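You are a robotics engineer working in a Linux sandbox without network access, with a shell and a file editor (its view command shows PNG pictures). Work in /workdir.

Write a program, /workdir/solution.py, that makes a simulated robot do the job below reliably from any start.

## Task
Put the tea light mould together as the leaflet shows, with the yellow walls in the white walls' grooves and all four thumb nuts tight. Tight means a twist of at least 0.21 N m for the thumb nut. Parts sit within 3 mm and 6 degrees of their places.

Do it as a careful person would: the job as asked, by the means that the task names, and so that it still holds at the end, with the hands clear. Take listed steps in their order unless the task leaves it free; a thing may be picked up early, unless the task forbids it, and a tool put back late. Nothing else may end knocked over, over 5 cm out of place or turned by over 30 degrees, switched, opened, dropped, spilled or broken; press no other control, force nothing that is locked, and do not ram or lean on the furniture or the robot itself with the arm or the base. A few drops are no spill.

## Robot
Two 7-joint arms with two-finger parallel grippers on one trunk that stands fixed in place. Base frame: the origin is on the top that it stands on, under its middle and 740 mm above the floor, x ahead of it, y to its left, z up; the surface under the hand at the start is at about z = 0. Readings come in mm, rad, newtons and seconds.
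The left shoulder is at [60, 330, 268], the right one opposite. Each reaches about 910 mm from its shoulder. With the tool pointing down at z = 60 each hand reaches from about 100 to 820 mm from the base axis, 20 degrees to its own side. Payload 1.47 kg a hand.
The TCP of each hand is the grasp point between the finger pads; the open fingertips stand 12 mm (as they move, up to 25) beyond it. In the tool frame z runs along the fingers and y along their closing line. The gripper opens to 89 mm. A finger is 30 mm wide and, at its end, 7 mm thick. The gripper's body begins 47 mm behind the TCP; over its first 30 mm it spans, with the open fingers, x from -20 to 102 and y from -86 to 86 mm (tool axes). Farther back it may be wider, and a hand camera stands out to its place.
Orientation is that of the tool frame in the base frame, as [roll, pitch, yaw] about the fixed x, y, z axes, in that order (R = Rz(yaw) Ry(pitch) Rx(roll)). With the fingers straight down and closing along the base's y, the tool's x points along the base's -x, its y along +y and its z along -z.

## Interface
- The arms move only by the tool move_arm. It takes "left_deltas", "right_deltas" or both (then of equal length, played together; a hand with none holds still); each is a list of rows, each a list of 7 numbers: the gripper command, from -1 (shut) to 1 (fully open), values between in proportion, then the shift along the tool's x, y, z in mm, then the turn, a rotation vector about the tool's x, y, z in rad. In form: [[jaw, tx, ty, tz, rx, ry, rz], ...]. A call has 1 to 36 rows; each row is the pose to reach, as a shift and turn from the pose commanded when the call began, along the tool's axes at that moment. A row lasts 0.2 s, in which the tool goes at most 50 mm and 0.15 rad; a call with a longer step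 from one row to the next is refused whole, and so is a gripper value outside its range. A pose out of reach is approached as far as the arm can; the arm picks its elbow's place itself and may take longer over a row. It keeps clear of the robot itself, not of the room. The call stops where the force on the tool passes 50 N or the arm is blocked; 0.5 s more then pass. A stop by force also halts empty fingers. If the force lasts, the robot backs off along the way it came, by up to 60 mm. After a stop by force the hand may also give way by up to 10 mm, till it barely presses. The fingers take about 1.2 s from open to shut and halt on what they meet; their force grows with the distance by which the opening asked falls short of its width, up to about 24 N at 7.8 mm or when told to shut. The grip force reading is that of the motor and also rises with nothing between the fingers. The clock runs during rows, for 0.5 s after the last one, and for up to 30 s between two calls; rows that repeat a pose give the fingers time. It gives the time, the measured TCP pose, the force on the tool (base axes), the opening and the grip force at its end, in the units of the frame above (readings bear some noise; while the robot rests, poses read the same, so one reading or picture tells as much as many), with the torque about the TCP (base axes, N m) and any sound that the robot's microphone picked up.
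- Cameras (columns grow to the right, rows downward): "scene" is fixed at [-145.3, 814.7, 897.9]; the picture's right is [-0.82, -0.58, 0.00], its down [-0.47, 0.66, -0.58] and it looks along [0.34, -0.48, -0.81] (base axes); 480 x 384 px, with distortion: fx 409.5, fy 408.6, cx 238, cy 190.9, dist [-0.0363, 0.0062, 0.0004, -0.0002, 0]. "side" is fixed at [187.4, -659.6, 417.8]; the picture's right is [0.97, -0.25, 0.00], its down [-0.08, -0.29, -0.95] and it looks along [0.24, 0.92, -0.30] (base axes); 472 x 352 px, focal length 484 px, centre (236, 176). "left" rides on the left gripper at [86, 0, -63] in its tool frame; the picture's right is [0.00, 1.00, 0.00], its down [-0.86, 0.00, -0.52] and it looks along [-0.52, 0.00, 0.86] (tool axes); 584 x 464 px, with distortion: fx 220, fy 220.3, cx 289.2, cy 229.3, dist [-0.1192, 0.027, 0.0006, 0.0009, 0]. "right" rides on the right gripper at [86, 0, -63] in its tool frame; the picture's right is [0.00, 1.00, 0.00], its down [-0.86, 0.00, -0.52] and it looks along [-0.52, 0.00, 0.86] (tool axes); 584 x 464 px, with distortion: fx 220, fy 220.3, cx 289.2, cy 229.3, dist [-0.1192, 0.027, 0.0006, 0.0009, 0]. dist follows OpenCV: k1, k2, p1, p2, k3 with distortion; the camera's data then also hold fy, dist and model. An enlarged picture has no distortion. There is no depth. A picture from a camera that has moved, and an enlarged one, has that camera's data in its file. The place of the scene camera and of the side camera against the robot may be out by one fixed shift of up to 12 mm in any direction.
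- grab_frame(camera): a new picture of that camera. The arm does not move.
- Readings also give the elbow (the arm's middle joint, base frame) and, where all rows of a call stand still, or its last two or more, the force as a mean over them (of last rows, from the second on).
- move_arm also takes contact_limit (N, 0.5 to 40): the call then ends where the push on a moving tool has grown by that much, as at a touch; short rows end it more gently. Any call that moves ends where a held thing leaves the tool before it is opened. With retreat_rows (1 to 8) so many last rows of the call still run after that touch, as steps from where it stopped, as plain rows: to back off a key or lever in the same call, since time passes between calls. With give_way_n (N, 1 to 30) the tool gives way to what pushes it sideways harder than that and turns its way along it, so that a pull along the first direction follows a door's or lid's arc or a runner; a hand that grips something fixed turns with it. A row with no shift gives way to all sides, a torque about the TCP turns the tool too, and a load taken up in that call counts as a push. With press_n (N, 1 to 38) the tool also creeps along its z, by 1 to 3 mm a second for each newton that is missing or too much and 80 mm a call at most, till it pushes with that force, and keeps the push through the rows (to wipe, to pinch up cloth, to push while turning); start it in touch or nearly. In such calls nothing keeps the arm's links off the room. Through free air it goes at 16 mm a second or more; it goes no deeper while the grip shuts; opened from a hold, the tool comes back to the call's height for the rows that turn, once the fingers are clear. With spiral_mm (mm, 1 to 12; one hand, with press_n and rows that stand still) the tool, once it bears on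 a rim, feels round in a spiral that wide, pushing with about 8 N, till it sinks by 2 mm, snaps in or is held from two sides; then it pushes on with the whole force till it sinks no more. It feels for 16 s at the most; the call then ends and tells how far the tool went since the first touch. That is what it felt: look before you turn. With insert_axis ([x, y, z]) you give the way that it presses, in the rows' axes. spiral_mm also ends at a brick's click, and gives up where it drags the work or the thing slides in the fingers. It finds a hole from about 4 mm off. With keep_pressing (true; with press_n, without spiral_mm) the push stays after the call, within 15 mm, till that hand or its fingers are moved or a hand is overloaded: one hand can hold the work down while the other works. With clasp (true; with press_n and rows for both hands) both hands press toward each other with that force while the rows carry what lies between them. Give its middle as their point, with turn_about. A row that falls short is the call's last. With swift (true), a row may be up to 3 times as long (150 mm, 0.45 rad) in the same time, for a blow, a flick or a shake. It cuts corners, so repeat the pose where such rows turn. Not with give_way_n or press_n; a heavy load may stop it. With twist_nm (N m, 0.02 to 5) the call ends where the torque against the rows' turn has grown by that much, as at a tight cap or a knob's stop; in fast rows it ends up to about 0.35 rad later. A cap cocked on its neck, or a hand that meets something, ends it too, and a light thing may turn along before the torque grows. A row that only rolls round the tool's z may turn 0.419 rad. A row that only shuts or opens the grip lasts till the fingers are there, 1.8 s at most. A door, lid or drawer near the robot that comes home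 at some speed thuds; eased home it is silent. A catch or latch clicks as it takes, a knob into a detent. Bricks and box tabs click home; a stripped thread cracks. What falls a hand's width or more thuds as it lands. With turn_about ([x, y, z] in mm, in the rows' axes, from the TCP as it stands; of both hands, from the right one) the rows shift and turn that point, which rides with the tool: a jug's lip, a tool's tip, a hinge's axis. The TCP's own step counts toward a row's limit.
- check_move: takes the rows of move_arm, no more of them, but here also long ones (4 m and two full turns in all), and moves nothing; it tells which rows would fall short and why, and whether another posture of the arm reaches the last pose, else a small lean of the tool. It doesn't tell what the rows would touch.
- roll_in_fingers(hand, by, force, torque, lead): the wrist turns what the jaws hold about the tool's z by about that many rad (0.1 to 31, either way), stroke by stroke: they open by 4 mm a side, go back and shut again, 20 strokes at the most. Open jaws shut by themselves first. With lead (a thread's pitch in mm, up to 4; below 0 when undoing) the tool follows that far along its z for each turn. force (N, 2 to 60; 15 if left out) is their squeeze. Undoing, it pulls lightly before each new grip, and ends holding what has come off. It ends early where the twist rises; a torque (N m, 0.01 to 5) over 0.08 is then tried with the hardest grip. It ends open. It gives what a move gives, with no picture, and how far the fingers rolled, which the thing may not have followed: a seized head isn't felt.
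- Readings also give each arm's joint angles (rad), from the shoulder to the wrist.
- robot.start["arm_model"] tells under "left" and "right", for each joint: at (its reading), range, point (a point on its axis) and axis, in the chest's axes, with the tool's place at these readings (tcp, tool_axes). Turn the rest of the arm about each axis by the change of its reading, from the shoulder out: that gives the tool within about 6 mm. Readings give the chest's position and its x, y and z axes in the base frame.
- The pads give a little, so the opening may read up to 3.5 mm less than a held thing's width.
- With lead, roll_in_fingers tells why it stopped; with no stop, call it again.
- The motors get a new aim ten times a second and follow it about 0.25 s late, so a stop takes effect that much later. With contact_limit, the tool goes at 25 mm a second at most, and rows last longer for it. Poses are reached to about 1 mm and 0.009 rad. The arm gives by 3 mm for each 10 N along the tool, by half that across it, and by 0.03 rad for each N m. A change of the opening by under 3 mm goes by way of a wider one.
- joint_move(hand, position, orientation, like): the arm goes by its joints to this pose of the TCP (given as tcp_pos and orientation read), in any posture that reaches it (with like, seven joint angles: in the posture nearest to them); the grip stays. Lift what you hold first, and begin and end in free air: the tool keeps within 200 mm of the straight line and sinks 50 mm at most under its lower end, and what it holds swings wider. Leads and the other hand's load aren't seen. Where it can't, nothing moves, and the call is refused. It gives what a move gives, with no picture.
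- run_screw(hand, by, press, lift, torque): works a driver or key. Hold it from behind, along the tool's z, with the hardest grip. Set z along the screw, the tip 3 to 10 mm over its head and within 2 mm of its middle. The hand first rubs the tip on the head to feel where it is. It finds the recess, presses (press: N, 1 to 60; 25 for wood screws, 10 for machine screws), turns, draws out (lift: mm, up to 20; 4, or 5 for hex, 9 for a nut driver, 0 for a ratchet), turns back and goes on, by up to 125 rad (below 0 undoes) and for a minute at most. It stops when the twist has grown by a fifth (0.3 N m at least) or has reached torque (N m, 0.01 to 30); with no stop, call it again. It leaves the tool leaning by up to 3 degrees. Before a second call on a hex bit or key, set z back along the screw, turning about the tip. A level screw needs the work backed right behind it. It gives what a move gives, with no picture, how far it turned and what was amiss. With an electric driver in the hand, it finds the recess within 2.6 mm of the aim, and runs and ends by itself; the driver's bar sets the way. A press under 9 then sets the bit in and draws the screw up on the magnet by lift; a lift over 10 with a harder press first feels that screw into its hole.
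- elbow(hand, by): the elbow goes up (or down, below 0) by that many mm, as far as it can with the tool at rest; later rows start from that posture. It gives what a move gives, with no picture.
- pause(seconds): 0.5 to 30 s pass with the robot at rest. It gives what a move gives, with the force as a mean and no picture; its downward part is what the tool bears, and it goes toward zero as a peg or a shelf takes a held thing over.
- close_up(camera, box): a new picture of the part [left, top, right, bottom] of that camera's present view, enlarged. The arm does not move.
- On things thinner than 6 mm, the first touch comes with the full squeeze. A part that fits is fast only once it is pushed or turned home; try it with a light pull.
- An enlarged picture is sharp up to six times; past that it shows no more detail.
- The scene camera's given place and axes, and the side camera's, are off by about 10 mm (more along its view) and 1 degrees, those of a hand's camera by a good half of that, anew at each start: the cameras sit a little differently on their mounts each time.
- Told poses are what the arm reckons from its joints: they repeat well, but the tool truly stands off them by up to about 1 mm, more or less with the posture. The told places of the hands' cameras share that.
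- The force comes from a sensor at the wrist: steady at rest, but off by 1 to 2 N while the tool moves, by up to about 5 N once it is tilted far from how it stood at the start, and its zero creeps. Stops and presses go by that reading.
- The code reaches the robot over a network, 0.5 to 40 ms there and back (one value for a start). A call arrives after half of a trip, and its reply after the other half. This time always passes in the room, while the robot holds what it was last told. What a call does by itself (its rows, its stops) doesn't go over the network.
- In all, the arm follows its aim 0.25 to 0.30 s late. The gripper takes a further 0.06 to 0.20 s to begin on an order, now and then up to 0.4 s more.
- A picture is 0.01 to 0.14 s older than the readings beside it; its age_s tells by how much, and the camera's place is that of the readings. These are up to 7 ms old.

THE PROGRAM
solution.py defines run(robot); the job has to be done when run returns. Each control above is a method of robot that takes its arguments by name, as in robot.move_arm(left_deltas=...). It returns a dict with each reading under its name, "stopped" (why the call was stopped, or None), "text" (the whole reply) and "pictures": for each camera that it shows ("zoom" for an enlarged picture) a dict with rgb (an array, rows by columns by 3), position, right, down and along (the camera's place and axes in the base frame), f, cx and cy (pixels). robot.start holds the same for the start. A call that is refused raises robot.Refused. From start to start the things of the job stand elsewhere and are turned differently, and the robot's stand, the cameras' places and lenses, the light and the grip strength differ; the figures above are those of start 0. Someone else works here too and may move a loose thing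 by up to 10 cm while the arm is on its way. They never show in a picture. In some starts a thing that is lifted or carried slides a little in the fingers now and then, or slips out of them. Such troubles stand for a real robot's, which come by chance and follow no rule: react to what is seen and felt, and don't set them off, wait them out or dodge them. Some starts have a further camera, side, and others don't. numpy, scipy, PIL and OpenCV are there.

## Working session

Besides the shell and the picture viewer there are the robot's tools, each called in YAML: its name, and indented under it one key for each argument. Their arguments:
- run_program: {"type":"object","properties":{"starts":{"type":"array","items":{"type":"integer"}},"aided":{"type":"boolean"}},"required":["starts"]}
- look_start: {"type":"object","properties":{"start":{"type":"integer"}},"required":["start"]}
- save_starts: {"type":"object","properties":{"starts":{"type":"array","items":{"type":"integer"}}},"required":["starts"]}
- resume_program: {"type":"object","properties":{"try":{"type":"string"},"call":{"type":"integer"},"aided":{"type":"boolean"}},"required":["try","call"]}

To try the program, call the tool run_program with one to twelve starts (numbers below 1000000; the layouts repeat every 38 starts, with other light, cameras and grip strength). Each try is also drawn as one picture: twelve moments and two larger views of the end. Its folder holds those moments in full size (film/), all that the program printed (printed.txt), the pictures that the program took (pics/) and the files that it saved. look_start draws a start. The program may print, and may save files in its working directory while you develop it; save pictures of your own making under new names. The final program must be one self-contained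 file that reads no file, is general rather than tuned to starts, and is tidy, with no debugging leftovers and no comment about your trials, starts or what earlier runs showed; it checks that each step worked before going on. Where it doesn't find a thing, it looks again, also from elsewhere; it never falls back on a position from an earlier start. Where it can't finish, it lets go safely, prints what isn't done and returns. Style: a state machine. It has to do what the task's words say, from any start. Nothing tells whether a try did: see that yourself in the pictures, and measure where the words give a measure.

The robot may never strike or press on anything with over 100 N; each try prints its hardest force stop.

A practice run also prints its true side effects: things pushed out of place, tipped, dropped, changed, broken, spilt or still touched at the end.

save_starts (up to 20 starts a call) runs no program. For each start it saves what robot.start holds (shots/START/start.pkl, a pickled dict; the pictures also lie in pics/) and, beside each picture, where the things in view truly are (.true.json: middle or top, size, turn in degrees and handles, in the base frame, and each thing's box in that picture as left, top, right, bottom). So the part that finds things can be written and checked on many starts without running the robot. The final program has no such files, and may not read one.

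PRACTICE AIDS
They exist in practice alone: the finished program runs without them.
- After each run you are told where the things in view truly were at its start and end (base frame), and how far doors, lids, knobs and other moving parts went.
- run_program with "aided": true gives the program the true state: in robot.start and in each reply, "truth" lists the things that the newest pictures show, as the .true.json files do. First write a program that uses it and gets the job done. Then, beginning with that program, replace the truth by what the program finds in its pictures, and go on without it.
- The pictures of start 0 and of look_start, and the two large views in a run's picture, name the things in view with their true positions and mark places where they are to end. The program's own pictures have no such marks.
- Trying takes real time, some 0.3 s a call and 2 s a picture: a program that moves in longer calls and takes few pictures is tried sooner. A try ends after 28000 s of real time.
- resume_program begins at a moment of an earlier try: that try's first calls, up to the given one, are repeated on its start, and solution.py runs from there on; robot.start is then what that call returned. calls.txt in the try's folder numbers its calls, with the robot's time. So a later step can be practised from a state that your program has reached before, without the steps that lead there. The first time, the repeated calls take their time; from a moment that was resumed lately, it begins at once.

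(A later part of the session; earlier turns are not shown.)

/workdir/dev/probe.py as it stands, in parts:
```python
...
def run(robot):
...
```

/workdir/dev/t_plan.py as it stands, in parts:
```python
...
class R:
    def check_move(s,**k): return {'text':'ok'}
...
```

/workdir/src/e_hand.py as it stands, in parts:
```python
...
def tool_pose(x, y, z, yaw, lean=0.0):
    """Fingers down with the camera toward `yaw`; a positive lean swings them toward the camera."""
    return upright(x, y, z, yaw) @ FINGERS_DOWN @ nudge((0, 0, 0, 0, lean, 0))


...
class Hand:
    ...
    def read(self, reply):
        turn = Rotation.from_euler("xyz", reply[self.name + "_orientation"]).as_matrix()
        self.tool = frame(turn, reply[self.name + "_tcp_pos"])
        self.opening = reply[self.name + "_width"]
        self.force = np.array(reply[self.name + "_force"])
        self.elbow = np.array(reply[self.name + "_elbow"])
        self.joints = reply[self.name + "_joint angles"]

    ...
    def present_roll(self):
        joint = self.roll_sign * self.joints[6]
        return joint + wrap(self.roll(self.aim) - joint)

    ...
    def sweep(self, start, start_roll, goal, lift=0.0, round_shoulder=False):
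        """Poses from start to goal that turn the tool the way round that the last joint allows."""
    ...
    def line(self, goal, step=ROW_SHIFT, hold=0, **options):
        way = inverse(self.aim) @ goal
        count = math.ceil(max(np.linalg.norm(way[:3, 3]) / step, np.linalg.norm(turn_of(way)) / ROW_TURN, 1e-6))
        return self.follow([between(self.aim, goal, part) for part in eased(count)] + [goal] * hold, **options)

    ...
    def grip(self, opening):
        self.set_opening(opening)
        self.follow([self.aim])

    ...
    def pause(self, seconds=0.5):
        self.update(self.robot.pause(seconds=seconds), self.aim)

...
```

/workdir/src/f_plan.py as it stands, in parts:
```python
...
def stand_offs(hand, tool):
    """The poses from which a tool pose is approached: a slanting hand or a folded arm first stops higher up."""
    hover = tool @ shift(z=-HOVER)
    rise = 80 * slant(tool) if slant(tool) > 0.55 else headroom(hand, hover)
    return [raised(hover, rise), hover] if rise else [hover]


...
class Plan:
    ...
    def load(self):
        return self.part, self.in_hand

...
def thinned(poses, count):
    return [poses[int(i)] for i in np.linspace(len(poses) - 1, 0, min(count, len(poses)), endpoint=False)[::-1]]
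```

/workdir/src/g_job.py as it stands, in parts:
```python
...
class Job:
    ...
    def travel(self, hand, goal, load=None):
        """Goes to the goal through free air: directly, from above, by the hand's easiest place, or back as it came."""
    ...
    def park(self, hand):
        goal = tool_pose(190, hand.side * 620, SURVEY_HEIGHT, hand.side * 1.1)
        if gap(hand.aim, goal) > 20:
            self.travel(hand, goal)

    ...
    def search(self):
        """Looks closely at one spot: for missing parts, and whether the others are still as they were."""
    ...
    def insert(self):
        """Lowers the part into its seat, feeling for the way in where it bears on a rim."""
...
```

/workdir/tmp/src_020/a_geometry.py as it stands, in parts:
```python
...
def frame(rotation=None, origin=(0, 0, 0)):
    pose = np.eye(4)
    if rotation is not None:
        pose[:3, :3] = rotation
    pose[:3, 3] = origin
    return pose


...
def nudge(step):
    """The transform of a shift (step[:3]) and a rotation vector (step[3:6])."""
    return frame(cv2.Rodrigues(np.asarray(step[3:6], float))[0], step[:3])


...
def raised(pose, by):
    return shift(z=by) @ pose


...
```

```bash
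cd /workdir && python3 - <<'E'
import pickle, collections
d=pickle.load(open('runs/028_start98/probe.pkl','rb'))
import numpy as np
cnt=collections.Counter()
for (tool,room,price,effort),n,texts in d:
    tool=np.array(tool)
    cnt[(len(texts),'fall short' in texts[-1])]+=1
print(cnt)
for (tool,room,price,effort),n,texts in d[:114]:
    tool=np.array(tool)
    if len(texts)>1 or 'fall short' not in texts[-1]:
        print(np.round(tool[:3,3]),np.round(tool[:3,2],2),np.round(tool[:3,0],2),round(room,1),round(price,1),round(effort,1),n,len(texts),texts[-1][:160].replace('\n',' '))
for i in (0,2,26,45):
    print(d[i][1], d[i][2][-1][:700])
E
```

```text
Counter({(1, True): 114})
7 right hand would fall short: row 7, 8 (row 7: the arm would meet the robot's body; short by 67.0 mm and 0.0 rad; no clear posture reaches the last pose from here; it does with the tool turned by [0.471, 0.122, -0.192] rad about the base axes)
7 right hand would fall short: row 7, 8 (row 7: the arm would meet the robot's body; short by 49.0 mm and 0.0 rad; another posture of the arm reaches the last pose)
10 right hand would fall short: row 10, 11 (row 10: the arm would meet the robot's body; short by 59.0 mm and 0.0 rad; no clear posture reaches the last pose from here; it does with the tool turned by [-0.07, 0.192, -0.157] rad about the base axes)
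10 right hand would fall short: row 10, 11 (row 10: the arm would meet the robot's body; short by 53.0 mm and 0.0 rad; no clear posture reaches the last pose from here; it does with the tool turned by [-0.192, 0.192, 0.0] rad about the base axes)
```

```bash
cd /workdir && cat src/d_world.py
```

```text
# ----------------------------------------------------------------------------
# What is where
# ----------------------------------------------------------------------------

TABLE_AREA = ((-80, -860), (760, 900))
LYING = (4, 4, 0.4, 0.002, 0.002, 0.04)
CALIBRATION_SPREAD = np.array([6, 6, 8, 0.01, 0.01, 0.01, 10, 10, 0.1, 0.001, 0.001, 0.02])   # camera, then plate
IN_SEAT = (1.5, 1.5, 1.5, 0.02, 0.02, 0.02)


class Floor:
    """Where the table's top is known to be, with nothing large and unknown standing on it."""

    CELL = 6.0

    def __init__(self):
        self.bare = False
        self.margins = None

    def add(self, views, things, covers):
        """Takes in what the views show; `covers` are the known things that are sure to stand on the table."""
        for view in views:
            top = TopMap([view], 0.0, NOT_TABLE, things, TABLE_AREA, self.CELL)
            self.bare = self.bare | (top.seen & (top.fill < 0.3))
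        known = cv2.morphologyEx(self.bare.astype(np.uint8), cv2.MORPH_OPEN, np.ones((3, 3)))
        for shape, pose in covers:
            outline = (apply(pose, shape.corners)[:, :2] - TABLE_AREA[0]) / self.CELL
            cv2.fillConvexPoly(known, cv2.convexHull(np.rint(outline).astype(np.int32)), 1)
        known = np.pad(known, 10)
        known = cv2.morphologyEx(known, cv2.MORPH_CLOSE, cv2.getStructuringElement(cv2.MORPH_ELLIPSE, (17, 17)))
        inside, outside = (cv2.distanceTransform(mask, cv2.DIST_L2, 5) for mask in (known, 1 - known))
        self.margins = self.CELL * (inside - outside)[10:-10, 10:-10]

    def extent(self):
        """How far the known part of the table goes ahead and to the left."""
        return np.percentile(np.argwhere(self.margins > 0), 99.8, axis=0)[::-1] * self.CELL + TABLE_AREA[0]

    def margin(self, points):
        """How far inside the known part of the table each point is (negative outside)."""
        return sample(self.margins, (np.array(points)[None, :, :2] - TABLE_AREA[0]) / self.CELL)[0]


class Part:
    def __init__(self, kind, pose):
        self.kind, self.pose = kind, pose
        self.seat = None        # index into kind.seats, once it is on the mould
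        self.on_plate = None    # its pose in the plate's frame there
        self.tight = False      # of a nut
        self.doubted = False    # whether it may have left its seat

    @property
    def upright(self):
        return self.pose[2, 2] > 0.999

    def lay(self, pose):
        """Sets the pose; a wall or bar is the same either way up."""
        self.pose = pose if self.kind.round or pose[2, 2] > 0 else pose @ turned(Y_AXIS, math.pi)


class World:
    def __init__(self, hands):
        self.robot_parts = [(TRUNK, np.eye(4))] + [(ARM_BASE, shift(*h.shoulder[:2])) for h in hands]
        self.scenery = []
        self.rest = []
        self.bounds = np.full(2, math.inf)      # ahead and to the left: walls may stand beyond
        self.floor = Floor()
        self.plate = None
        self.parts = []
        self.tumbled = set()    # the kinds of which a part may have come to lie any way up
        self.phantoms = []      # (kind, pose) of finds that a closer look did not bear out

    def things(self, *without):
        """Every known shape with its pose, but for the given parts or shapes."""
        things = self.robot_parts + self.scenery + self.rest + [(PLATE, self.plate)] * (self.plate is not None)
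        return ([(shape, pose) for shape, pose in things if shape not in without]
                + [(part.kind.shape, part.pose) for part in self.parts if part not in without])

    def clearance(self, movers, without=(), enough=20.0):
        things = self.things(*without)
        to_walls = min((self.bounds - apply(pose, shape.corners)[:, :2]).min() for shape, pose in movers)
        return min(to_walls, *(separation(*mover, *thing, enough) for mover in movers for thing in things))

    def arm_clearance(self, balls, without=(), enough=20.0):
        """The clearance of an arm's links from the room and all in it; the robot itself minds the other arm."""
        room = min(enough + LINK_RADIUS, balls[:, 2].min(), (self.bounds - balls[:, :2]).min())
        for shape, pose in self.things(ARM_BASE, *without):
            near = np.linalg.norm(balls - apply(pose, shape.ball[0]), axis=1).min() < shape.ball[1] + room
            if near:
                room = min(room, shape.depth(pose, balls).min())
        return room - LINK_RADIUS

    def hidden_share(self, part, eye):
        """How much of a part the other things hide from an eye."""
        points = apply(part.pose, part.kind.edges[::max(1, len(part.kind.edges) // 24), :3])
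        return np.any([shape.hides(pose, eye, points) for shape, pose in self.things(part)], axis=0).mean()

    def loose(self, kind=None):
        return [p for p in self.parts if p.seat is None and kind in (None, p.kind)]

    def seated(self, kind=None):
        return [p for p in self.parts if p.seat is not None and kind in (None, p.kind)]

    def open_seats(self, kind):
        taken = [p.seat for p in self.seated(kind)]
        return [i for i in range(len(kind.seats)) if i not in taken]

    def due(self):
        """The kind of part that the leaflet's next step is about, or None when all is done."""
        for kind in LEAFLET_ORDER:
            if self.open_seats(kind) or kind is NUT and not all(nut.tight for nut in self.seated(NUT)):
                return kind
        return None

    def missing(self, kind):
        return len(kind.seats) - sum(p.kind is kind for p in self.parts)

    def forget(self, part):
        if part in self.parts:
            self.parts.remove(part)

    def lies_on_mould(self, part):
        points = apply(inverse(self.plate) @ part.pose, part.kind.shape.skin)
        return (np.abs(points[:, :2]) < (120, 62)).all(axis=1).any()

    def nearest_views(self, views, pose, count=2):
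        views = [v for v in views if v.sees(pose[None, :3, 3] + UP * 60, []).all()] or views
        return sorted(views, key=lambda v: gap(v.camera, pose))[:count]

    # --- the plate and the scenery ---

    def move_plate(self, pose):
        self.plate = pose
        for part in self.seated():
            part.pose = pose @ part.on_plate

    def on_plate(self, pose):
        """The seated parts with the poses that they have if the plate has this one."""
        return [(part.kind.shape, pose @ part.on_plate) for part in self.seated()]

    def mould(self):
        """The plate with all that is seated on it, as one shape."""
        shape = Shape().add(PLATE, np.eye(4))
        for part in self.seated():
            shape.add(part.kind.shape, part.on_plate)
        return shape

    def track_plate(self, views, pose, reach, height_spread=0.7):
        """Moves the plate to where the views show it, within reach of the pose.

        Returns False if they show that it is not there, and None if too little of it is in sight.
        """
        things, starts = self.things(PLATE, *self.seated()), [on_table(pose)]
        spread = (reach / 2.5, reach / 2.5, height_spread, 0.001, 0.001, reach / 350)
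        if reach > 4:
            starts.append(fit_pose(views, self.mould(), starts[0], spread, reach, things, only=COLOURED).pose)
        fine = np.minimum(spread, (1, 1, 0.7, 0.001, 0.001, 0.004))
        fit = max((fit_pose(views, PLATE, start, fine, 2.5, things + self.on_plate(start)) for start in starts),
                  key=lambda fit: fit.score)
        if fit.count < 25:
            return None
        if fit.support >= 0.6:
            self.move_plate(fit.pose)
        return fit.support >= 0.6

    def first_guess(self, hand, views):
        """The camera's mount and the plate's pose that best explain where each view by itself shows the plate."""
        plate, things, rim = on_table(self.plate), self.things(PLATE, *self.seated()), ring(110, MAT_TOP, 4)
        sightings = []
        for view in views:
            fit = fit_pose([view], self.mould(), plate, (16, 16, 0.1, 0.001, 0.001, 0.01), 45, things, only=COLOURED)
            fit = fit_pose([view], self.mould(), fit.pose, (4, 4, 7, 0.01, 0.01, 0.02), 12, things, only=COLOURED)
            if fit.support > 0.6:
                sightings.append((view, apply(inverse(view.camera) @ fit.pose, rim)))

        def misses(x):
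            mount, points = hand.mount @ nudge(x[:6]), apply(plate @ nudge(x[6:]), rim)
            return np.concatenate([x / CALIBRATION_SPREAD] + [
                (view.pixels(apply(inverse(view.tool @ mount), points)) - view.pixels(seen)).ravel()
                * seen[:, 2].mean() / view.focal[0] for view, seen in sightings])

        x = least_squares(misses, np.zeros(12), loss="soft_l1", x_scale=CALIBRATION_SPREAD, max_nfev=40).x
        return hand.mount @ nudge(x[:6]), plate @ nudge(x[6:])

    def calibrate(self, hand, views):
        """Fits the camera's place on the hand, and the plate, to views of it from all round."""
        mount, plate = self.first_guess(hand, views)
        things = self.things(PLATE, *self.seated())
        for reach, spread, shape, only in ((7, 0.5, self.mould(), COLOURED), (2, 0.4, PLATE, None)):
            fit = Fit(views, shape, lambda x, view: (view.tool @ mount @ nudge(x[:6]), plate @ nudge(x[6:])),
                      spread * CALIBRATION_SPREAD, reach, things + self.on_plate(plate) * (shape is PLATE), only)
            mount, plate = mount @ nudge(fit.parameters[:6]), plate @ nudge(fit.parameters[6:])
        if fit.support >= 0.75:
            hand.mount, hand.calibrated = mount, True
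            self.move_plate(plate)
        return hand.calibrated

    def find_plate(self, views):
        if self.plate is not None and self.track_plate(self.nearest_views(views, self.plate, 4), self.plate, 8):
            return True
        things = self.robot_parts + self.scenery
        pattern = Pattern.of_outline(rectangle(232, 112), BLUE, MAT_TOP)
        poses = TopMap(views, MAT_TOP, BLUE, things, TABLE_AREA, 3.0).matches(pattern, 3, 40)
        if self.seated(LONG_WALL):
            pattern = Pattern.of_outline(LONG_WALL.outline, PALE, WALL_TOP)
            walls = TopMap(views, WALL_TOP, PALE, things, TABLE_AREA).matches(pattern, 6, (60, 12))
            poses += [wall @ shift(y=side * STUD_Y) for wall in walls for side in (1, -1)]
        for pose in poses:
            if self.plate is not None and abs(wrap(yaw_of(pose) - yaw_of(self.plate))) > math.pi / 2:
                pose = pose @ turned(UP, math.pi)
            if self.track_plate(self.nearest_views(views, pose, 1), pose, 10, 8.0):
                self.move_plate(on_table(self.plate))
                return True
        return False

    def find_scenery(self, views):
        """The standing leaflets and the clock face, which the hands have to keep clear of."""
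        self.scenery = []
        foot = np.linspace(-200, 200, 15)
        ends = [(x, y) for x in (-6, 0, 6, 12) for y in (-226, 226)]
        leaflet = Pattern(PALE, 0.0, [(8, y) for y in foot], [(-8, y) for y in foot] + ends,
                          [(0, y) for y in foot], [(-1, 0)] * len(foot), np.arange(-24, 25) * 0.02)
        clock = Pattern.of_outline(polygon(110, 32), NOT_TABLE, 52.0)
        area = (TABLE_AREA[0], (660, TABLE_AREA[1][1]))
        for shape, pattern, count, spacing in 2 * [(LEAFLET, leaflet, 8, (12, 25))] + [(CLOCK, clock, 3, 30)]:
            top = TopMap(views, pattern.height, pattern.tint, self.things(), area, 3.0)
            fits = [fit_pose(self.nearest_views(views, pose), shape, pose, (6, 12, 1, 0.003, 0.003, 0.015), 20,
                             self.things()) for pose in top.matches(pattern, count, spacing)]
            fits = [fit for fit in fits if fit.support > 0.7 and fit.score > 0.45 and fit.count > 20
                    and all(separation(shape, fit.pose, *thing, 1.0) > 0 for thing in self.scenery)]
            if fits:
                self.scenery.append((shape, on_table(max(fits, key=lambda fit: fit.merit).pose)))

    def note_floor(self, views):
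        covers = [thing for thing in self.things() if thing[0] is not LEAFLET]
        self.floor.add(views, self.things(), covers)
        ahead, left = self.floor.extent()
        backs = [apply(pose, shape.corners)[:, 0].max() for shape, pose in self.scenery]
        self.bounds = np.array([max([ahead] + backs), left + 400])

    def tour(self, start):
        """Spots from which the whole table within reach is seen, the nearest to the start first."""
        left = self.floor.extent()[1]
        rows = np.linspace(-400, min(left - 100, 680), 5 if left > 600 else 4)
        return sorted((shift(x, y) for x in (170, 470) for y in rows), key=lambda spot: gap(spot, start))

    def note_rest(self):
        bars = [p for p in self.loose(BAR) if p.pose[2, 3] > REST_TOP]
        if not self.rest and len(bars) == 2 and gap(bars[0].pose, bars[1].pose) < 100:
            along = bars[1].pose[:2, 3] - bars[0].pose[:2, 3]
            self.rest = [(BAR_REST, upright(*(bars[0].pose[:2, 3] + along / 2), 0, math.atan2(along[0], -along[1])))]

    # --- the parts ---

    def fit_part(self, views, kind, pose, reach, part=None, free=False):
        """The fit of a part near the pose, or None where the pictures do not bear it out.

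        Unless it is free, the part keeps its height and tilt.
        """
        things = self.things(part)
        for may_flip in (kind in self.tumbled or not kind.round, False):
            if free:
                fit = fit_pose(views, kind.shape, pose, 4 * np.r_[1, 1, 1, turn_per_mm(kind)], reach, things, pose)
            else:
                fit = fit_pose(views, kind.shape, pose, LYING, reach, things)
                fit.pose = upright(*fit.pose[:2, 3], pose[2, 3], fit.parameters[5]) @ frame(pose[:3, :3])
            if not (may_flip and fit.support > 0.4 and lies_flipped(views, kind, fit.pose, things)):
                break
            pose = fit.pose @ kind.flip
            if not free:
                pose = raised(pose, kind.shape.bottom(fit.pose) - kind.shape.bottom(pose))
        share, _ = tint_share(views, kind, fit.pose, things)
        return fit if fit.support >= 0.6 and fit.count >= 14 and share >= 0.45 else None

    def standing_fits(self, views, kind, area):
        """Fits of parts that stand the right way up on the table or the rest."""
        fits = []
        for level in (REST_TOP, 0.0) if kind is BAR else (0.0,):
            pattern = Pattern.of_outline(kind.outline, kind.tint, level + kind.height)
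            top = TopMap(views, pattern.height, kind.tint, self.things(), area)
            for pose in top.matches(pattern, self.missing(kind) + 4, (kind.length * 0.6, kind.width * 0.6)):
                fits.append(self.fit_part(self.nearest_views(views, pose), kind,
                                          raised(pose, level + kind.height / 2), 6))
        return [fit for fit in fits if fit]

    def fallen_fits(self, views, kind, spot, hints):
        """Fits of parts that lie in any way; one that is all but level is made so."""
        fits = []
        for pose in hints + TintedSpace(views, kind.tint, self.things(), spot).matches(kind, 8):
            fit = self.fit_part(views, kind, pose, 6, free=True)
            level = fit and self.fit_part(views, kind, levelled(kind, fit.pose), 3)
            if level and level.score > 0.93 * fit.score:
                level.merit, fit = max(level.merit, 1.05 * fit.merit), level
            fits.append(fit)
        return [fit for fit in fits if fit and (kind.shape.bottom(fit.pose) < 4
                                                or self.clearance([(kind.shape, fit.pose)]) < 4)]

    def credible(self, kind, fit):
        """Whether a fit is good, and in a place where a part can be."""
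        refuted = sum(k is kind and gap(pose, fit.pose) < 8 for k, pose in self.phantoms) > 1
        body = Shape().block(*np.outer(kind.size, (-0.33, 0.33)))
        return (fit.support > 0.7 and fit.score > 0.44 and not refuted and kind.shape.bottom(fit.pose) > -3.5
                and self.floor.margin([fit.pose[:3, 3]])[0] > -20 and self.clearance([(body, fit.pose)], [PLATE]) > -1)

    def adopt(self, kind, fits):
        """Takes the best of the fits for the missing parts of that kind."""
        for fit in sorted(fits, key=lambda f: -f.merit):
            if self.missing(kind) and self.credible(kind, fit):
                self.parts.append(Part(kind, fit.pose))
                self.parts[-1].lay(fit.pose)
                self.note_seat(self.parts[-1])

    def note_seat(self, part):
        """Counts a part as seated if it lies in an open seat, or a nut if it is on a stud."""
        kind = part.kind
        for seat in self.open_seats(kind):
            for turn in kind.turns:
                place = kind.seats[seat] @ turned(UP, turn)
                off = inverse(self.plate @ place) @ part.pose
                on_stud = kind is NUT and np.linalg.norm(off[:2, 3]) < 3 and -3 < off[2, 3] < 10 and off[2, 2] > 0.96
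                if on_stud or np.linalg.norm(off[:3, 3]) < 2.4 and np.linalg.norm(turn_of(off)) < 0.06 + 0.14 * kind.round:
                    part.seat, part.on_plate = seat, raised(place, off[2, 3] * on_stud)
                    part.pose = self.plate @ part.on_plate
                    return

    def confirm(self, views, part):
        """True if the views show the part, False if they show that it is not so, else None."""
        things = self.things(part)
        share, sight = tint_share(views, part.kind, part.pose, things)
        if sight < 0.4:
            return None
        if part.seat is not None:
            fit = fit_pose(views, part.kind.shape, part.pose, IN_SEAT, 4, things)
            return bool(share > 0.4 and fit.support > 0.55 and np.linalg.norm(fit.parameters[:3]) < 2.8)
        fit = self.fit_part(views, part.kind, part.pose, 9, part)
        if fit:
            part.lay(fit.pose)
            return True
        return False if sight > 0.9 or share < 0.4 else None

    def find_missing(self, views, spot):
        for kind in filter(self.missing, LEAFLET_ORDER):
            fits = self.standing_fits(views, kind, (spot[:2, 3] - 260, spot[:2, 3] + 260))
            if kind in self.tumbled:
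                seats = [self.plate @ kind.seats[seat] for seat in self.open_seats(kind)]
                hints = [fit.pose for fit in fits] + [seat for seat in seats if gap(seat, spot) < 260]
                fits = self.fallen_fits(views, kind, spot, hints)
            self.adopt(kind, fits)

    def take_in(self, views, spot):
        """Brings the surroundings of a spot up to date; returns the places of parts that were gone."""
        self.note_floor(views)
        self.find_missing(views, spot)
        exposed = [p for p in self.parts if (p.seat is None or p.doubted) and gap(p.pose, spot) < 190]
        gone = [part for part in exposed if self.confirm(views, part) is False]
        for part in exposed:
            part.doubted = False
        for part in gone:
            self.forget(part)
            if self.tumbled or part.seat is not None:
                self.tumbled.add(part.kind)
        if gone:
            self.find_missing(views, spot)
        for part in gone:       # one that is nowhere else, while its tint shows in its seat, is still there
            if (self.missing(part.kind) and part.seat in self.open_seats(part.kind)
                    and tint_share(views, part.kind, part.pose, self.things())[0] > 0.5):
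                self.parts.append(part)
        return [part.pose for part in gone]


def levelled(kind, pose):
    """The nearest pose in which the part rests on a face (or its side), on the table if it is close to it."""
    up = pose[2, :3]
    axis = np.abs(up).argmax()
    own_up = unit(up * (1, 1, 0)) if kind.round and axis < 2 else np.eye(3)[axis] * np.sign(up[axis])
    pose = tilted(pose, pose[:3, :3] @ own_up, UP)
    bottom = kind.shape.bottom(pose)
    return raised(pose, -bottom) if abs(bottom) < 4 else pose
```

```bash
cd /workdir && for r in 014_start22 015_start22 016_start60 020_start60 020_start98 027_start98; do echo == $r; grep -a -i -E "setback|not done|put together" runs/$r/printed.txt | cut -c1-170 | tail -8; done; python3 - <<'E'
import pickle, collections,re
import numpy as np
d=pickle.load(open('/workdir/runs/028_start98/probe.pkl','rb'))
rows=[]
for (tool,room,price,effort),n,texts in d:
    tool=np.array(tool)
    m=re.search(r'row (\d+): ([^;]*); short by ([\d.]+)',texts[-1])
    rows.append((int(m.group(1))-n,float(m.group(3)),np.round(tool[:3,3]),np.round(tool[:3,2],2),np.round(tool[:3,0],2),m.group(2)))
rows.sort(key=lambda r:(-r[0],r[1]))
for r in rows[:14]: print(r)
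E
```

```text
== 014_start22
Setback in survey: the plate was not found
Setback in survey: the plate was not found
Setback in survey: the plate was not found
Setback in survey: the plate was not found
Setback in survey: the plate was not found
Setback in survey: the plate was not found
Setback in survey: the plate was not found
Not done: 2 x thumb nut not in place
== 015_start22
== 016_start60
Setback in survey: the plate was not seen well enough to check the camera
Setback in survey: the plate was not seen well enough to check the camera
Setback in survey: the plate was not seen well enough to check the camera
Setback in survey: the plate was not seen well enough to check the camera
Setback in survey: the plate was not seen well enough to check the camera
Setback in survey: the plate was not seen well enough to check the camera
Setback in survey: the plate was not seen well enough to check the camera
Not done: 2 x mould core not in place; 2 x long wall not in place; 2 x short wall not in place; 2 x clamp bar not in place; 4 x thumb nut not in place
== 020_start60
Setback in grasp: the mould core is no longer between the fingers
Setback in carry: the arm was stopped in row 11 (left hand): the held thing left the tool; the commanded pose is now the measured one
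Setback in insert: the clamp bar stopped 17.2 mm over its seat
Setback in reach: the hand did not get to the thumb nut
Not done: 1 x thumb nut not in place
== 020_start98
Setback in insert: the long wall stopped 8.1 mm over its seat
Setback in insert: the short wall stopped 24.6 mm over its seat
Not done: 1 x thumb nut not in place
== 027_start98
Setback in approach: the arm cannot get there
Setback in approach: the arm cannot get there
Setback in approach: the arm cannot get there
Setback in approach: the arm cannot get there
Setback in approach: the arm cannot get there
Setback in approach: the arm cannot get there
Setback in approach: the arm cannot get there
Not done: 1 x thumb nut not in place
(0, 36.0, array([ 160., -376.,   30.]), array([-0.48, -0.13, -0.87]), array([ 0.84,  0.22, -0.5 ]), "the arm would meet the robot's body")
(0, 36.0, array([ 160., -376.,   30.]), array([-0.48, -0.13, -0.87]), array([ 0.84,  0.22, -0.5 ]), "the arm would meet the robot's body")
(0, 42.0, array([ 156., -377.,   30.]), array([-0.48, -0.13, -0.87]), array([ 0.84,  0.22, -0.5 ]), "the arm would meet the robot's body")
(0, 42.0, array([ 156., -377.,   30.]), array([-0.48, -0.13, -0.87]), array([ 0.84,  0.22, -0.5 ]), "the arm would meet the robot's body")
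(0, 43.0, array([ 146., -394.,   30.]), array([ 0.  ,  0.5 , -0.87]), array([-0.  , -0.87, -0.5 ]), "the arm would meet the robot's body")
(0, 43.0, array([ 146., -394.,   30.]), array([ 0.  ,  0.5 , -0.87]), array([-0.  , -0.87, -0.5 ]), "the arm would meet the robot's body")
(0, 46.0, array([ 161., -365.,   25.]), array([-0.65, -0.65, -0.38]), array([-0.27, -0.27,  0.92]), "the arm would meet the robot's body")
(0, 46.0, array([ 161., -365.,   25.]), array([-0.65, -0.65, -0.38]), array([-0.27, -0.27,  0.92]), "the arm would meet the robot's body")
(0, 46.0, array([ 161., -365.,   27.]), array([-0.65, -0.65, -0.38]), array([-0.27, -0.27,  0.92]), "the arm would meet the robot's body")
(0, 49.0, array([ 153., -378.,   30.]), array([-0.48, -0.13, -0.87]), array([ 0.84,  0.22, -0.5 ]), "the arm would meet the robot's body")
(0, 49.0, array([ 153., -378.,   30.]), array([-0.48, -0.13, -0.87]), array([ 0.84,  0.22, -0.5 ]), "the arm would meet the robot's body")
(0, 49.0, array([ 146., -391.,   30.]), array([ 0.  ,  0.5 , -0.87]), array([-0.  , -0.87, -0.5 ]), "the arm would meet the robot's body")
(0, 49.0, array([ 146., -391.,   30.]), array([ 0.  ,  0.5 , -0.87]), array([-0.  , -0.87, -0.5 ]), "the arm would meet the robot's body")
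(0, 49.0, array([ 158., -377.,   30.]), array([-0.37, -0.1 , -0.92]), array([ 0.89,  0.24, -0.38]), "the arm would meet the robot's body")
```

View /workdir/runs/028_start98/film.png

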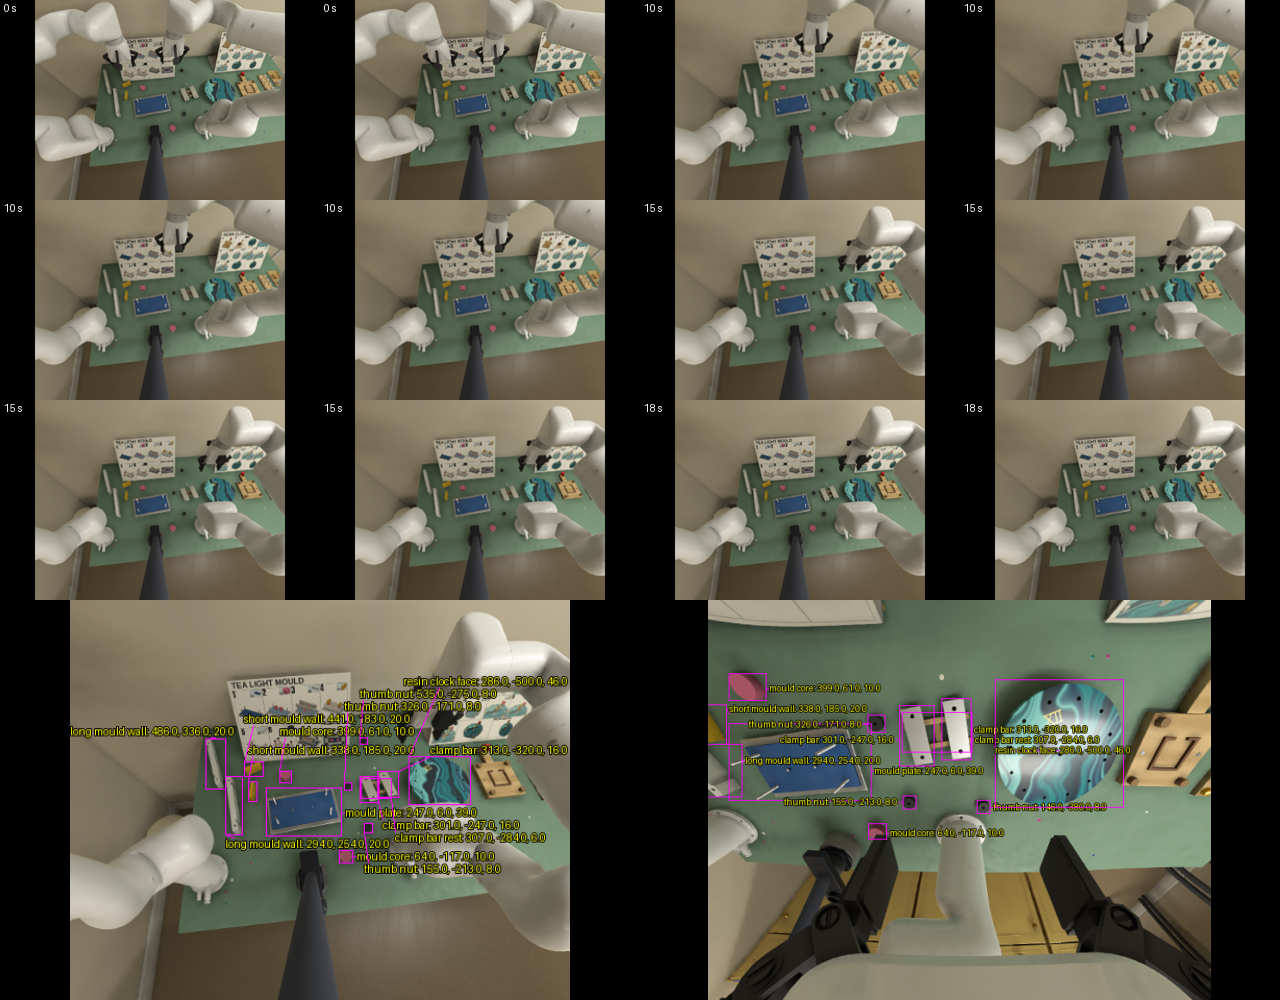

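```bash
cd /workdir && cat dev/tr.py dev/trace.py | head -90; python3 dev/tr.py 027:98 | tail -60 | cut -c1-220
```

```text
import sys,glob,re
r,st=sys.argv[1].split(':'); a=int(sys.argv[2]) if len(sys.argv)>2 else 0; b=int(sys.argv[3]) if len(sys.argv)>3 else 99999
plain=re.compile(r'(approach -> reach|reach -> grasp|grasp -> carry|carry -> align|align -> insert|release -> verify|verify -> choose|choose -> search|carry -> set_down|set_down -> release|tighten -> release|recover -> \w+) *$')
last=set()
for l in open(f'/workdir/runs/{int(r):03d}_start{st}/trace.txt'):
    l=l.rstrip(); m=re.match(r'n(\d+) ',l)
    if m and not a<=int(m.group(1))<=b: continue
    if plain.search(l): continue
    for x,y in (('mould core','C'),('long wall','L'),('short wall','S'),('clamp bar','B'),('thumb nut','N'),(' -> approach','')): l=l.replace(x,y)
    if ' missing [' in l:
        items=re.findall(r'[CLSBN](?:#\d)?T?\([^)]*\)',l)
        def key(i):
            v=[int(x) for x in re.match(r'[^(]*\((-?\d+),(-?\d+),(-?\d+)',i).groups()]; return i.split('(')[0],v
        new=[i for i in items if not any(key(i)[0]==key(j)[0] and max(abs(p-q) for p,q in zip(key(i)[1],key(j)[1]))<4 for j in last)]
        head=l[:l.index(items[0])] if items else l[:l.index(' missing')]
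        last=items; l=head+' '.join(new)+l[l.index(' missing'):]
    print(l[:300])
# ---- development trace ----
import time as _t2
_tf=open('trace.txt','w')
def _log(*a):
    print(*a,file=_tf); _tf.flush()
_rd=Hand.read
def _read(s,reply):
    _rd(s,reply); Hand.t=reply.get('t',0)
Hand.read=_read
def _pp(p):
    return f"{p.kind.name}{'' if p.seat is None else '#%d'%p.seat}{'T' if p.tight else ''}({p.pose[0,3]:.0f},{p.pose[1,3]:.0f},{p.pose[2,3]:.0f}{'' if p.upright else ' up '+str(p.pose[2,:3].round(2))})"
def _wrap(name,f):
    def g(s):
        c=_t2.process_time(); n=getattr(s.robot,'n',0); t=Hand.t; res='EXC'
        try:
            nxt=f(s); res=nxt and nxt.__name__; return nxt
        except Exception as e:
            res='EXC '+repr(e)
            if not isinstance(e,Setback):
                import traceback; _log(traceback.format_exc())
            raise
        finally:
            p=s.plan; ex=''
            if p is not None and name in('choose','reconsider'): ex=f"{p.hand.name} {_pp(p.part)} -> {p.place.seat} {p.place.tool[:3,3].round()} cost {p.cost:.1f} lean {math.atan2(p.pick.tool[2,0],-p.pick.tool[2,2]):.2f} open {p.pick.opening:.0f}"
            if name in('survey','search'): ex=' '.join(map(_pp,s.world.parts))+f" missing {[s.world.missing(k) for k in LEAFLET_ORDER]} scenery {len(s.world.scenery)} rest {len(s.world.rest)}"
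            if name=='insert' and p is not None: ex=f"h {s.height_over_seat():.1f}"
            _log(f"n{n} t{t:.0f} cpu{_t2.process_time()-c:.1f} {name} -> {res} {ex}")
    g.__name__=name; return g
for _n in 'survey search choose rethink approach reach grasp carry set_down align insert tighten unscrew release verify recover reconsider finish'.split():
    setattr(Job,_n,_wrap(_n,getattr(Job,_n)))
# snapshots of the beliefs at each picture
import pickle as _p3
_sf=open('snap.pkl','wb'); _J=[]
_ji=Job.__init__
def _jinit(s,*a):
    _ji(s,*a); _J.append(s)
Job.__init__=_jinit
_vi=View.__init__
def _vinit(s,picture,hand):
    _vi(s,picture,hand)
    if not _J: return
    j=_J[-1]; w=j.world; p=j.plan
    nm=lambda sh:[k for k,v in globals().items() if v is sh][0]
    import sys
    f=sys._getframe(); st=[]
    while f: st.append(f.f_code.co_name); f=f.f_back
    _p3.dump(dict(n=j.robot.n,stack=st,hand=hand.name,tool=s.tool,opening=hand.opening,mount=hand.mount,cal=hand.calibrated,plate=w.plate,
        scenery=[(nm(a),b) for a,b in w.scenery],rest=[(nm(a),b) for a,b in w.rest],
        parts=[(nm(q.kind),q.pose,q.seat,q.on_plate) for q in w.parts],part=w.parts.index(p.part) if p and p.part in w.parts else None,in_hand=p and p.in_hand,holding=j.holding),_sf); _sf.flush()
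View.__init__=_vinit
n0 t0 cpu16.2 survey -> choose C(399,61,10) C(64,-117,10) L(487,336,20) L(294,253,20) S(338,184,20) S(441,182,20) B(301,-248,16) B(313,-321,16) N(327,-171,8) N(536,-276,8) N(155,-213,8) N(146,-381,8) missing [0, 0, 0, 0,
n36 t49 cpu5.3 choose left C(399,61,10) -> 0 [244.  40.  47.] cost 0.7 lean 0.00 open 56
n58 t87 cpu0.0 insert -> release h 0.3
n62 t93 cpu3.3 choose left C(64,-117,10) -> 1 [248. -23.  52.] cost 6.3 lean 0.50 open 56
n84 t120 cpu0.0 insert -> release h -1.6
n88 t126 cpu0.8 choose left L(294,253,20) -> 0 [284.   9.  66.] cost 3.3 lean 0.00 open 36
n110 t148 cpu0.0 insert -> release h -0.3
n114 t156 cpu0.2 choose left L(487,336,20) -> 1 [209.   3.  66.] cost 3.4 lean 0.00 open 36
n136 t178 cpu0.0 insert -> release h 3.8
n141 t188 cpu0.9 choose left S(338,184,20) -> 0 [241.  82.  66.] cost 3.0 lean 0.00 open 28
n163 t208 cpu0.0 insert -> release h 0.7
n167 t215 cpu0.2 choose left S(441,182,20) -> 1 [252. -71.  66.] cost 3.4 lean 0.00 open 28
n189 t235 cpu0.0 insert -> release h -0.0
n195 t244 cpu0.7 choose left B(301,-248,16) -> 1 [254. -85.  86.] cost 3.7 lean 0.00 open 52
n217 t262 cpu0.0 insert -> release h -0.5
n221 t268 cpu0.2 choose right B(313,-321,16) -> 0 [239.  98.  86.] cost 6.7 lean 0.00 open 52
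n255 t314 cpu0.1 carry -> EXC Setback('the arm was stopped in row 1 (right hand): the held thing left the tool; the commanded pose is now the measured one')
n259 t317 cpu6.4 search -> choose C#0(244,41,30) C#1(249,-27,29) L#1(208,4,40) L#0(284,10,40) S#0(240,84,40) S#1(252,-70,40) B#1(254,-85,64) B(320,-348,11 up [-0.02  0.31  0.95]) missing [0, 0, 0, 0, 0] scenery 3 rest 1
n276 t336 cpu7.9 choose right B(320,-348,11 up [-0.02  0.31  0.95]) -> None [308. 277.  30.] cost 26.3 lean 0.50 open 52
n302 t382 cpu0.1 choose left B(300,260,4) -> 0 [239.  98.  86.] cost 1.5 lean -0.00 open 52
n326 t408 cpu0.0 insert -> release h 0.3
n330 t415 cpu5.8 choose left N(327,-170,8) -> 1 [292. -83.  97.] cost 1.2 lean 0.00 open 43
n352 t439 cpu0.0 insert -> tighten h 6.5
n360 t478 cpu1.5 choose right N(536,-276,8) -> 3 [216. -89.  96.] cost 1.7 lean 0.00 open 43
n384 t505 cpu0.0 insert -> tighten h 4.6
n391 t536 cpu7.1 choose left N(155,-213,8) -> None [305. 259.  30.] cost 4.1 lean -0.39 open 43
n415 t574 cpu2.1 choose left N(301,259,7) -> 2 [278. 101.  97.] cost 1.2 lean -0.00 open 43
n437 t594 cpu0.0 insert -> tighten h 6.2
n444 t625 cpu26.6 choose -> rethink
n490 t638 cpu0.0 rethink -> survey
n490 t638 cpu1.9 survey -> choose N#1T(290,-83,82) N#3T(215,-89,80) N#2T(276,101,82) B#0(238,98,65) missing [0, 0, 0, 0, 0] scenery 3 rest 1
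n506 t670 cpu0.7 search -> choose  missing [0, 0, 0, 0, 0] scenery 3 rest 1
n525 t697 cpu17.7 choose right N(146,-379,8) -> None [380.  44.  27.] cost 53.5 lean 1.05 open 31
n573 t697 cpu0.0 approach -> EXC Setback('the arm cannot get there')
n578 t721 cpu5.2 search -> choose  missing [0, 0, 0, 0, 0] scenery 3 rest 1
n595 t739 cpu21.4 choose right N(146,-379,7) -> None [307. 248.  31.] cost 19.7 lean -0.52 open 43
n620 t739 cpu0.1 approach -> EXC Setback('the arm cannot get there')
n625 t774 cpu5.2 search -> choose  missing [0, 0, 0, 0, 0] scenery 3 rest 1
n642 t792 cpu21.1 choose right N(146,-379,8) -> None [307. 248.  31.] cost 23.7 lean -0.52 open 43
n667 t792 cpu0.1 approach -> EXC Setback('the arm cannot get there')
n672 t827 cpu4.9 search -> choose  missing [0, 0, 0, 0, 0] scenery 3 rest 1
n689 t846 cpu26.2 choose right N(146,-379,8) -> None [307. 248.  31.] cost 32.6 lean -0.52 open 43
n730 t846 cpu0.1 approach -> EXC Setback('the arm cannot get there')
n735 t885 cpu5.0 search -> choose  missing [0, 0, 0, 0, 0] scenery 3 rest 1
n752 t904 cpu24.9 choose right N(146,-379,7) -> None [307. 248.  31.] cost 38.9 lean -0.52 open 43
n784 t904 cpu0.1 approach -> EXC Setback('the arm cannot get there')
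n789 t942 cpu5.5 search -> choose  missing [0, 0, 0, 0, 0] scenery 3 rest 1
n806 t960 cpu30.1 choose right N(146,-379,8) -> None [306. 249.  30.] cost 18.7 lean -0.39 open 43
n841 t960 cpu0.2 approach -> EXC Setback('the arm cannot get there')
n848 t1004 cpu5.5 search -> choose  missing [0, 0, 0, 0, 0] scenery 3 rest 1
n865 t1023 cpu10.3 choose right N(146,-379,8) -> None [307. 248.  31.] cost 28.3 lean -0.52 open 37
n873 t1023 cpu0.1 approach -> EXC Setback('the arm cannot get there')
n878 t1046 cpu5.3 search -> choose  missing [0, 0, 0, 0, 0] scenery 3 rest 1
n895 t1065 cpu9.3 choose right N(146,-379,8) -> None [310. 250.  31.] cost 33.4 lean -0.52 open 43
n904 t1065 cpu0.1 approach -> EXC Setback('the arm cannot get there')
n908 t1086 cpu0.0 finish -> None
```

```bash
cd /workdir && cat tmp/mk22.py; cat dev/S.py dev/common.py dev/replay.py dev/build.py
```

```text
import sys; sys.path.insert(0,'dev')
from common import *; from S import *
from t_plan import true_job,lean
job=true_job(22); w=job.world; P=job.planner; R=job.hands[1]
if not any(s is CLOCK for s,_ in w.scenery): w.scenery.append((CLOCK,shift(286,-500)))
nut=[p for p in w.parts if p.kind is NUT and p.pose[1,3]<-370][0]; w.parts=[nut]; w.rest=[(BAR_REST,upright(307,-284,0,math.radians(-81+90)))] if not w.rest else w.rest
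out=[]; hs=turning_holds(NUT,nut.pose); print(len(hs)); t0=time=0
for hold,up in hs:
    if up[2]<.9: continue
    tool=nut.pose@hold.tool
    if R.stretch(tool)<100: continue
    room=w.clearance([(gripper(33),tool@shift(z=-b)) for b in (0,30,60,95)],[nut],8)
    if room>.7 and gripper(27).bottom(tool)>.5: out.append((tool.round(4).tolist(),round(room,1),round(hold.price,1),min(99,round(P.effort(R,tool),1))))
print(len(out))
open('dev/probe.py','w').write('C='+repr(out).replace('np.float64','')+'''
def run(robot):
    import pickle
    job=Job(robot); L,R=job.hands
    for h in job.hands: h.line(raised(h.aim,380-h.aim[2,3]))
    job.park(L); job.travel(R,tool_pose(300,-330,300,0)); out=[]
    for c in C:
        tool=np.array(c[0]); tool[:3,:3]=Rotation.from_matrix(tool[:3,:3]).as_matrix(); first,*lower=stand_offs(R,tool)
        way=thinned(R.sweep(R.aim,R.present_roll(),first,round_shoulder=True),8)+lower+[tool]; res=[]
        for o in (8,27,31,35,43):
            R.set_opening(o); t=robot.check_move(right_deltas=R.rows(way+[raised(tool,3)@shift(z=-50)]))['text']; res.append(t)
            if 'fall short' in t: break
        out.append((c,len(way),res))
    pickle.dump(out,open('probe.pkl','wb'))
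''')
"""loads src/*.py as one module"""
import glob
for _f in sorted(glob.glob('/workdir/src/*.py')):
    exec(compile(open(_f).read(),_f,'exec'),globals())
NAMES={'mould core':CORE,'long mould wall':LONG_WALL,'short mould wall':SHORT_WALL,'clamp bar':BAR,'thumb nut':NUT}
def true_pose(t):
    k=NAMES.get(t['name']); yaw=math.radians(t['yaw'])
    if k in (SHORT_WALL,BAR): yaw+=math.pi/2
    z=t['foot_top_z'][0]+k.height/2 if k else 0
    return upright(t['centre'][0],t['centre'][1],z,yaw)
def draw(view,items,k=1.5,hidden=()):
    im=cv2.resize(np.ascontiguousarray(np.clip(view.rgb,0,255).astype(np.uint8)[:,:,::-1]),None,fx=k,fy=k,interpolation=cv2.INTER_CUBIC)
    cam=view.camera
    for shape,pose,col in items:
        if len(shape._samples): pts=shape.visible_edges(pose,cam[:3,3],view.blockers(hidden))[0]
        else: pts=shape.skin
        q=apply(inverse(cam)@pose,pts); q=q[view.shows(q)]
        for u,v in (view.pixels(q)+.5)*k-.5: cv2.circle(im,(int(round(u*16)),int(round(v*16))),14,col,-1,cv2.LINE_AA,4)
    return im
np.set_printoptions(precision=2,suppress=True,linewidth=170)
import json, glob, pickle, numpy as np, cv2, os
def truth(s):
    out={}
    for f in sorted(glob.glob(f'/workdir/shots/{s}/pics/*.true.json')):
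        for t in json.load(open(f))['things']:
            out[(t['name'],tuple(t['centre']))]=t
    return list(out.values())
def start(s):
    return pickle.load(open(f'/workdir/shots/{s}/start.pkl','rb'))
"""Replays a recorded run offline: python3 dev/replay.py RUN ; or import and use play()."""
import sys,pickle,glob; sys.path.insert(0,'/workdir/dev')
import numpy as np, cv2
def folder(r): return glob.glob(f'/workdir/runs/{int(r):03d}_*')[0]
def load(r):
    out=[]; f=open(folder(r.split(':')[0])+'/rec.pkl' if ':' not in r else glob.glob(f"/workdir/runs/{int(r.split(':')[0]):03d}_start{r.split(':')[1]}")[0]+'/rec.pkl','rb')
    while True:
        try: out.append(pickle.load(f))
        except EOFError: return out
def decode(rep):
    if isinstance(rep,dict) and rep.get('pictures'):
        rep=dict(rep,pictures={k:dict(p,rgb=cv2.imdecode(p['rgb'],1)) for k,p in rep['pictures'].items()})
    return rep
class End(BaseException): pass
class Player:
    class Refused(Exception): pass
    def __init__(s,calls): s.calls=calls; s.start=decode(calls[0][2]); s.n=0; s.truth=s.start.get('truth')
    def __getattr__(s,name):
        def call(**kw):
            if name=='check_move' and (s.n+1>=len(s.calls) or s.calls[s.n+1][0]!=name): return {'text':'ok'}
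            s.n+=1
            while s.n<len(s.calls) and s.calls[s.n][0]=='check_move'!=name: s.n+=1
            if s.n>=len(s.calls) or s.calls[s.n][0]!=name: raise End(f'call {s.n}: {name}')
            rep=s.calls[s.n][2]
            if isinstance(rep,str): raise s.Refused(rep)
            if rep.get('truth'): s.truth=rep['truth']
            return decode(rep)
        return call
def listing(calls,a=0,b=9999):
    last="left"
    for i,(n,kw,rep) in enumerate(calls):
        if not a<=i<=b or n=='start': continue
        h=kw.get('hand') or kw.get('camera') or ('left' if 'left_deltas' in kw else 'right' if 'right_deltas' in kw else last); last=h
        rows=kw.get(h+'_deltas'); o={k:v for k,v in kw.items() if 'deltas' not in k and k not in('box','hand','camera')}
        if isinstance(rep,str): print(i,n,'REFUSED',rep); continue
        if n=='check_move':
            if 'fall short' in rep['text']: print(i,n,rep['text'][:200])
            continue
        if 't' not in rep or h+'_tcp_pos' not in rep: print(i,n); continue
        print(i,n[:5],h[0],len(rows) if rows else '',o or '',f"t{rep['t']:.0f}",rep[h+'_tcp_pos'],'w',rep[h+'_width'],'F',rep[h+'_force'],'T',rep[h+'_torque'],rep['stopped'] or '')
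if __name__=='__main__':
    last='left'
    listing(load(sys.argv[1]),*map(int,sys.argv[2:]))
import glob,sys
def source(dev=True):
    s=''.join(open(f).read() for f in sorted(glob.glob('/workdir/src/*.py')))
    return s
if __name__=='__main__':
    s=source()
    for extra in sys.argv[1:]: s+='\n\n'+open(extra).read()
    open('/workdir/solution.py','w').write(s)
    compile(s,'solution.py','exec'); print(len(s.splitlines()),'lines')
```

```bash
cd /workdir && python3 - <<'E'
import sys; sys.path.insert(0,'dev')
import replay
from S import *
c=replay.load('027:98')
def pose(rep,h): return frame(Rotation.from_euler('xyz',rep[h+'_orientation']).as_matrix(),rep[h+'_tcp_pos'])
cur=None
for i in range(590,626):
    n,kw,rep=c[i]
    if isinstance(rep,dict) and 'right_tcp_pos' in rep and n!='check_move': cur=pose(rep,'right'); j=rep['right_joint angles']
    if i<614: continue
    if n=='check_move':
        rows=kw.get('right_deltas')
        if rows is None: print(i,'left'); continue
        ps=[cur@nudge(r[1:]) for r in rows]; k=int(np.argmin([p[2,3] for p in ps]))
        print(i,len(rows),'jaw',round(rows[0][0],2),'lowest row',k+1,ps[k][:3,3],'z',ps[k][:3,2],'x',ps[k][:3,0],rep['text'][:150])
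    else: print(i,n,cur[:3,3],j,rep.get('right_width'))
E
```

```text
614 15 jaw -0.82 lowest row 13 [ 159.1  -372.41   27.81] z [-0.69 -0.4  -0.61] x [-0.53 -0.3   0.79] right hand would fall short: row 5, 6, 7, 8, 9 (row 5: joint 2, 4 at its end (1 is at the shoulder); short by 11.0 mm and 0.332 rad; another posture o
615 15 jaw -0.82 lowest row 13 [ 160.03 -371.88   26.2 ] z [-0.75 -0.43 -0.5 ] x [-0.44 -0.25  0.87] right hand would fall short: row 4, 5, 6, 7, 8, 9, 10, 11 (row 4: joint 2, 4 at its end (1 is at the shoulder); short by 2.0 mm and 0.052 rad; another
616 15 jaw -0.82 lowest row 13 [ 157.81 -373.16   24.16] z [-0.8  -0.46 -0.38] x [-0.33 -0.19  0.92] right hand would fall short: row 4, 5, 6, 7, 8, 9, 10, 11, 12, 13, 14, 15 (row 4: joint 2, 4 at its end (1 is at the shoulder); short by 5.0 mm and 0.
617 15 jaw -0.82 lowest row 13 [ 154.09 -375.29   26.2 ] z [-0.75 -0.43 -0.5 ] x [-0.44 -0.25  0.87] right hand would fall short: row 4, 5, 6, 7, 8, 9, 10, 11, 15 (row 4: joint 2, 4 at its end (1 is at the shoulder); short by 3.0 mm and 0.052 rad; ano
618 14 jaw -0.82 lowest row 12 [ 145.91 -390.77   29.8 ] z [ 0.    0.5  -0.87] x [-0.   -0.87 -0.5 ] right hand would fall short: row 14 (row 14: the arm would meet the robot's body; short by 90.0 mm and 0.0 rad; another posture of the arm reaches the
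619 14 jaw -0.82 lowest row 12 [ 145.9  -394.2    29.81] z [ 0.    0.5  -0.87] x [-0.   -0.87 -0.5 ] every row is in reach
620 32 jaw -0.82 lowest row 31 [308.29 246.86  28.9 ] z [-0.25  0.43 -0.87] x [ 0.43 -0.75 -0.5 ] every row is in reach
621 24 jaw -0.02 lowest row 24 [ 145.59 -441.51  112.19] z [ 0.    0.5  -0.87] x [-0.   -0.87 -0.5 ] every row is in reach
622 move_arm [ 145.8 -440.5  113. ] [-0.517, -0.768, -0.754, 2.911, -0.223, 1.33, 0.681] 43.2
623 1 jaw -0.02 lowest row 1 [ 145.7  -392.95   30.76] z [-0.    0.5  -0.86] x [ 0.   -0.86 -0.5 ] right hand would fall short: row 1 (row 1: the arm would meet the robot's body; short by 31.0 mm and 0.0 rad; no clear posture reaches the last pose f
624 pause [ 145.9 -440.6  113.1] [-0.517, -0.768, -0.754, 2.911, -0.223, 1.33, 0.681] 43.2
625 move_arm [ 145.8 -441.3  163.5] [-0.522, -0.881, -0.665, 2.82, -0.169, 1.522, 0.737] 43.2
```

```bash
cd /workdir && python3 - <<'E'
s=open('dev/probe.py').read()
head=s[:s.index('def run(robot)')]
open('dev/probe.py','w').write(head+'''def run(robot):
    import pickle
    job=Job(robot); L,R=job.hands
    for h in job.hands: h.line(raised(h.aim,380-h.aim[2,3]))
    job.park(L); job.travel(R,tool_pose(300,-330,300,0)); out=[]
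    seen=[]; U=[]
    for c in C:
        if c[0] not in seen: seen.append(c[0]); U.append(c)
    for o in (8,31,43):
        R.grip(o); R.pause(1.5)
        for c in U:
            tool=np.array(c[0]); tool[:3,:3]=Rotation.from_matrix(tool[:3,:3]).as_matrix(); first,*lower=stand_offs(R,tool)
            way=thinned(R.sweep(R.aim,R.present_roll(),first,round_shoulder=True),8)+lower+[tool]
            out.append((c,len(way),o,R.opening,robot.check_move(right_deltas=R.rows(way))['text']))
    pickle.dump(out,open('probe.pkl','wb'))
''')
E
python3 dev/build.py dev/probe.py
```

```text
2457 lines
```

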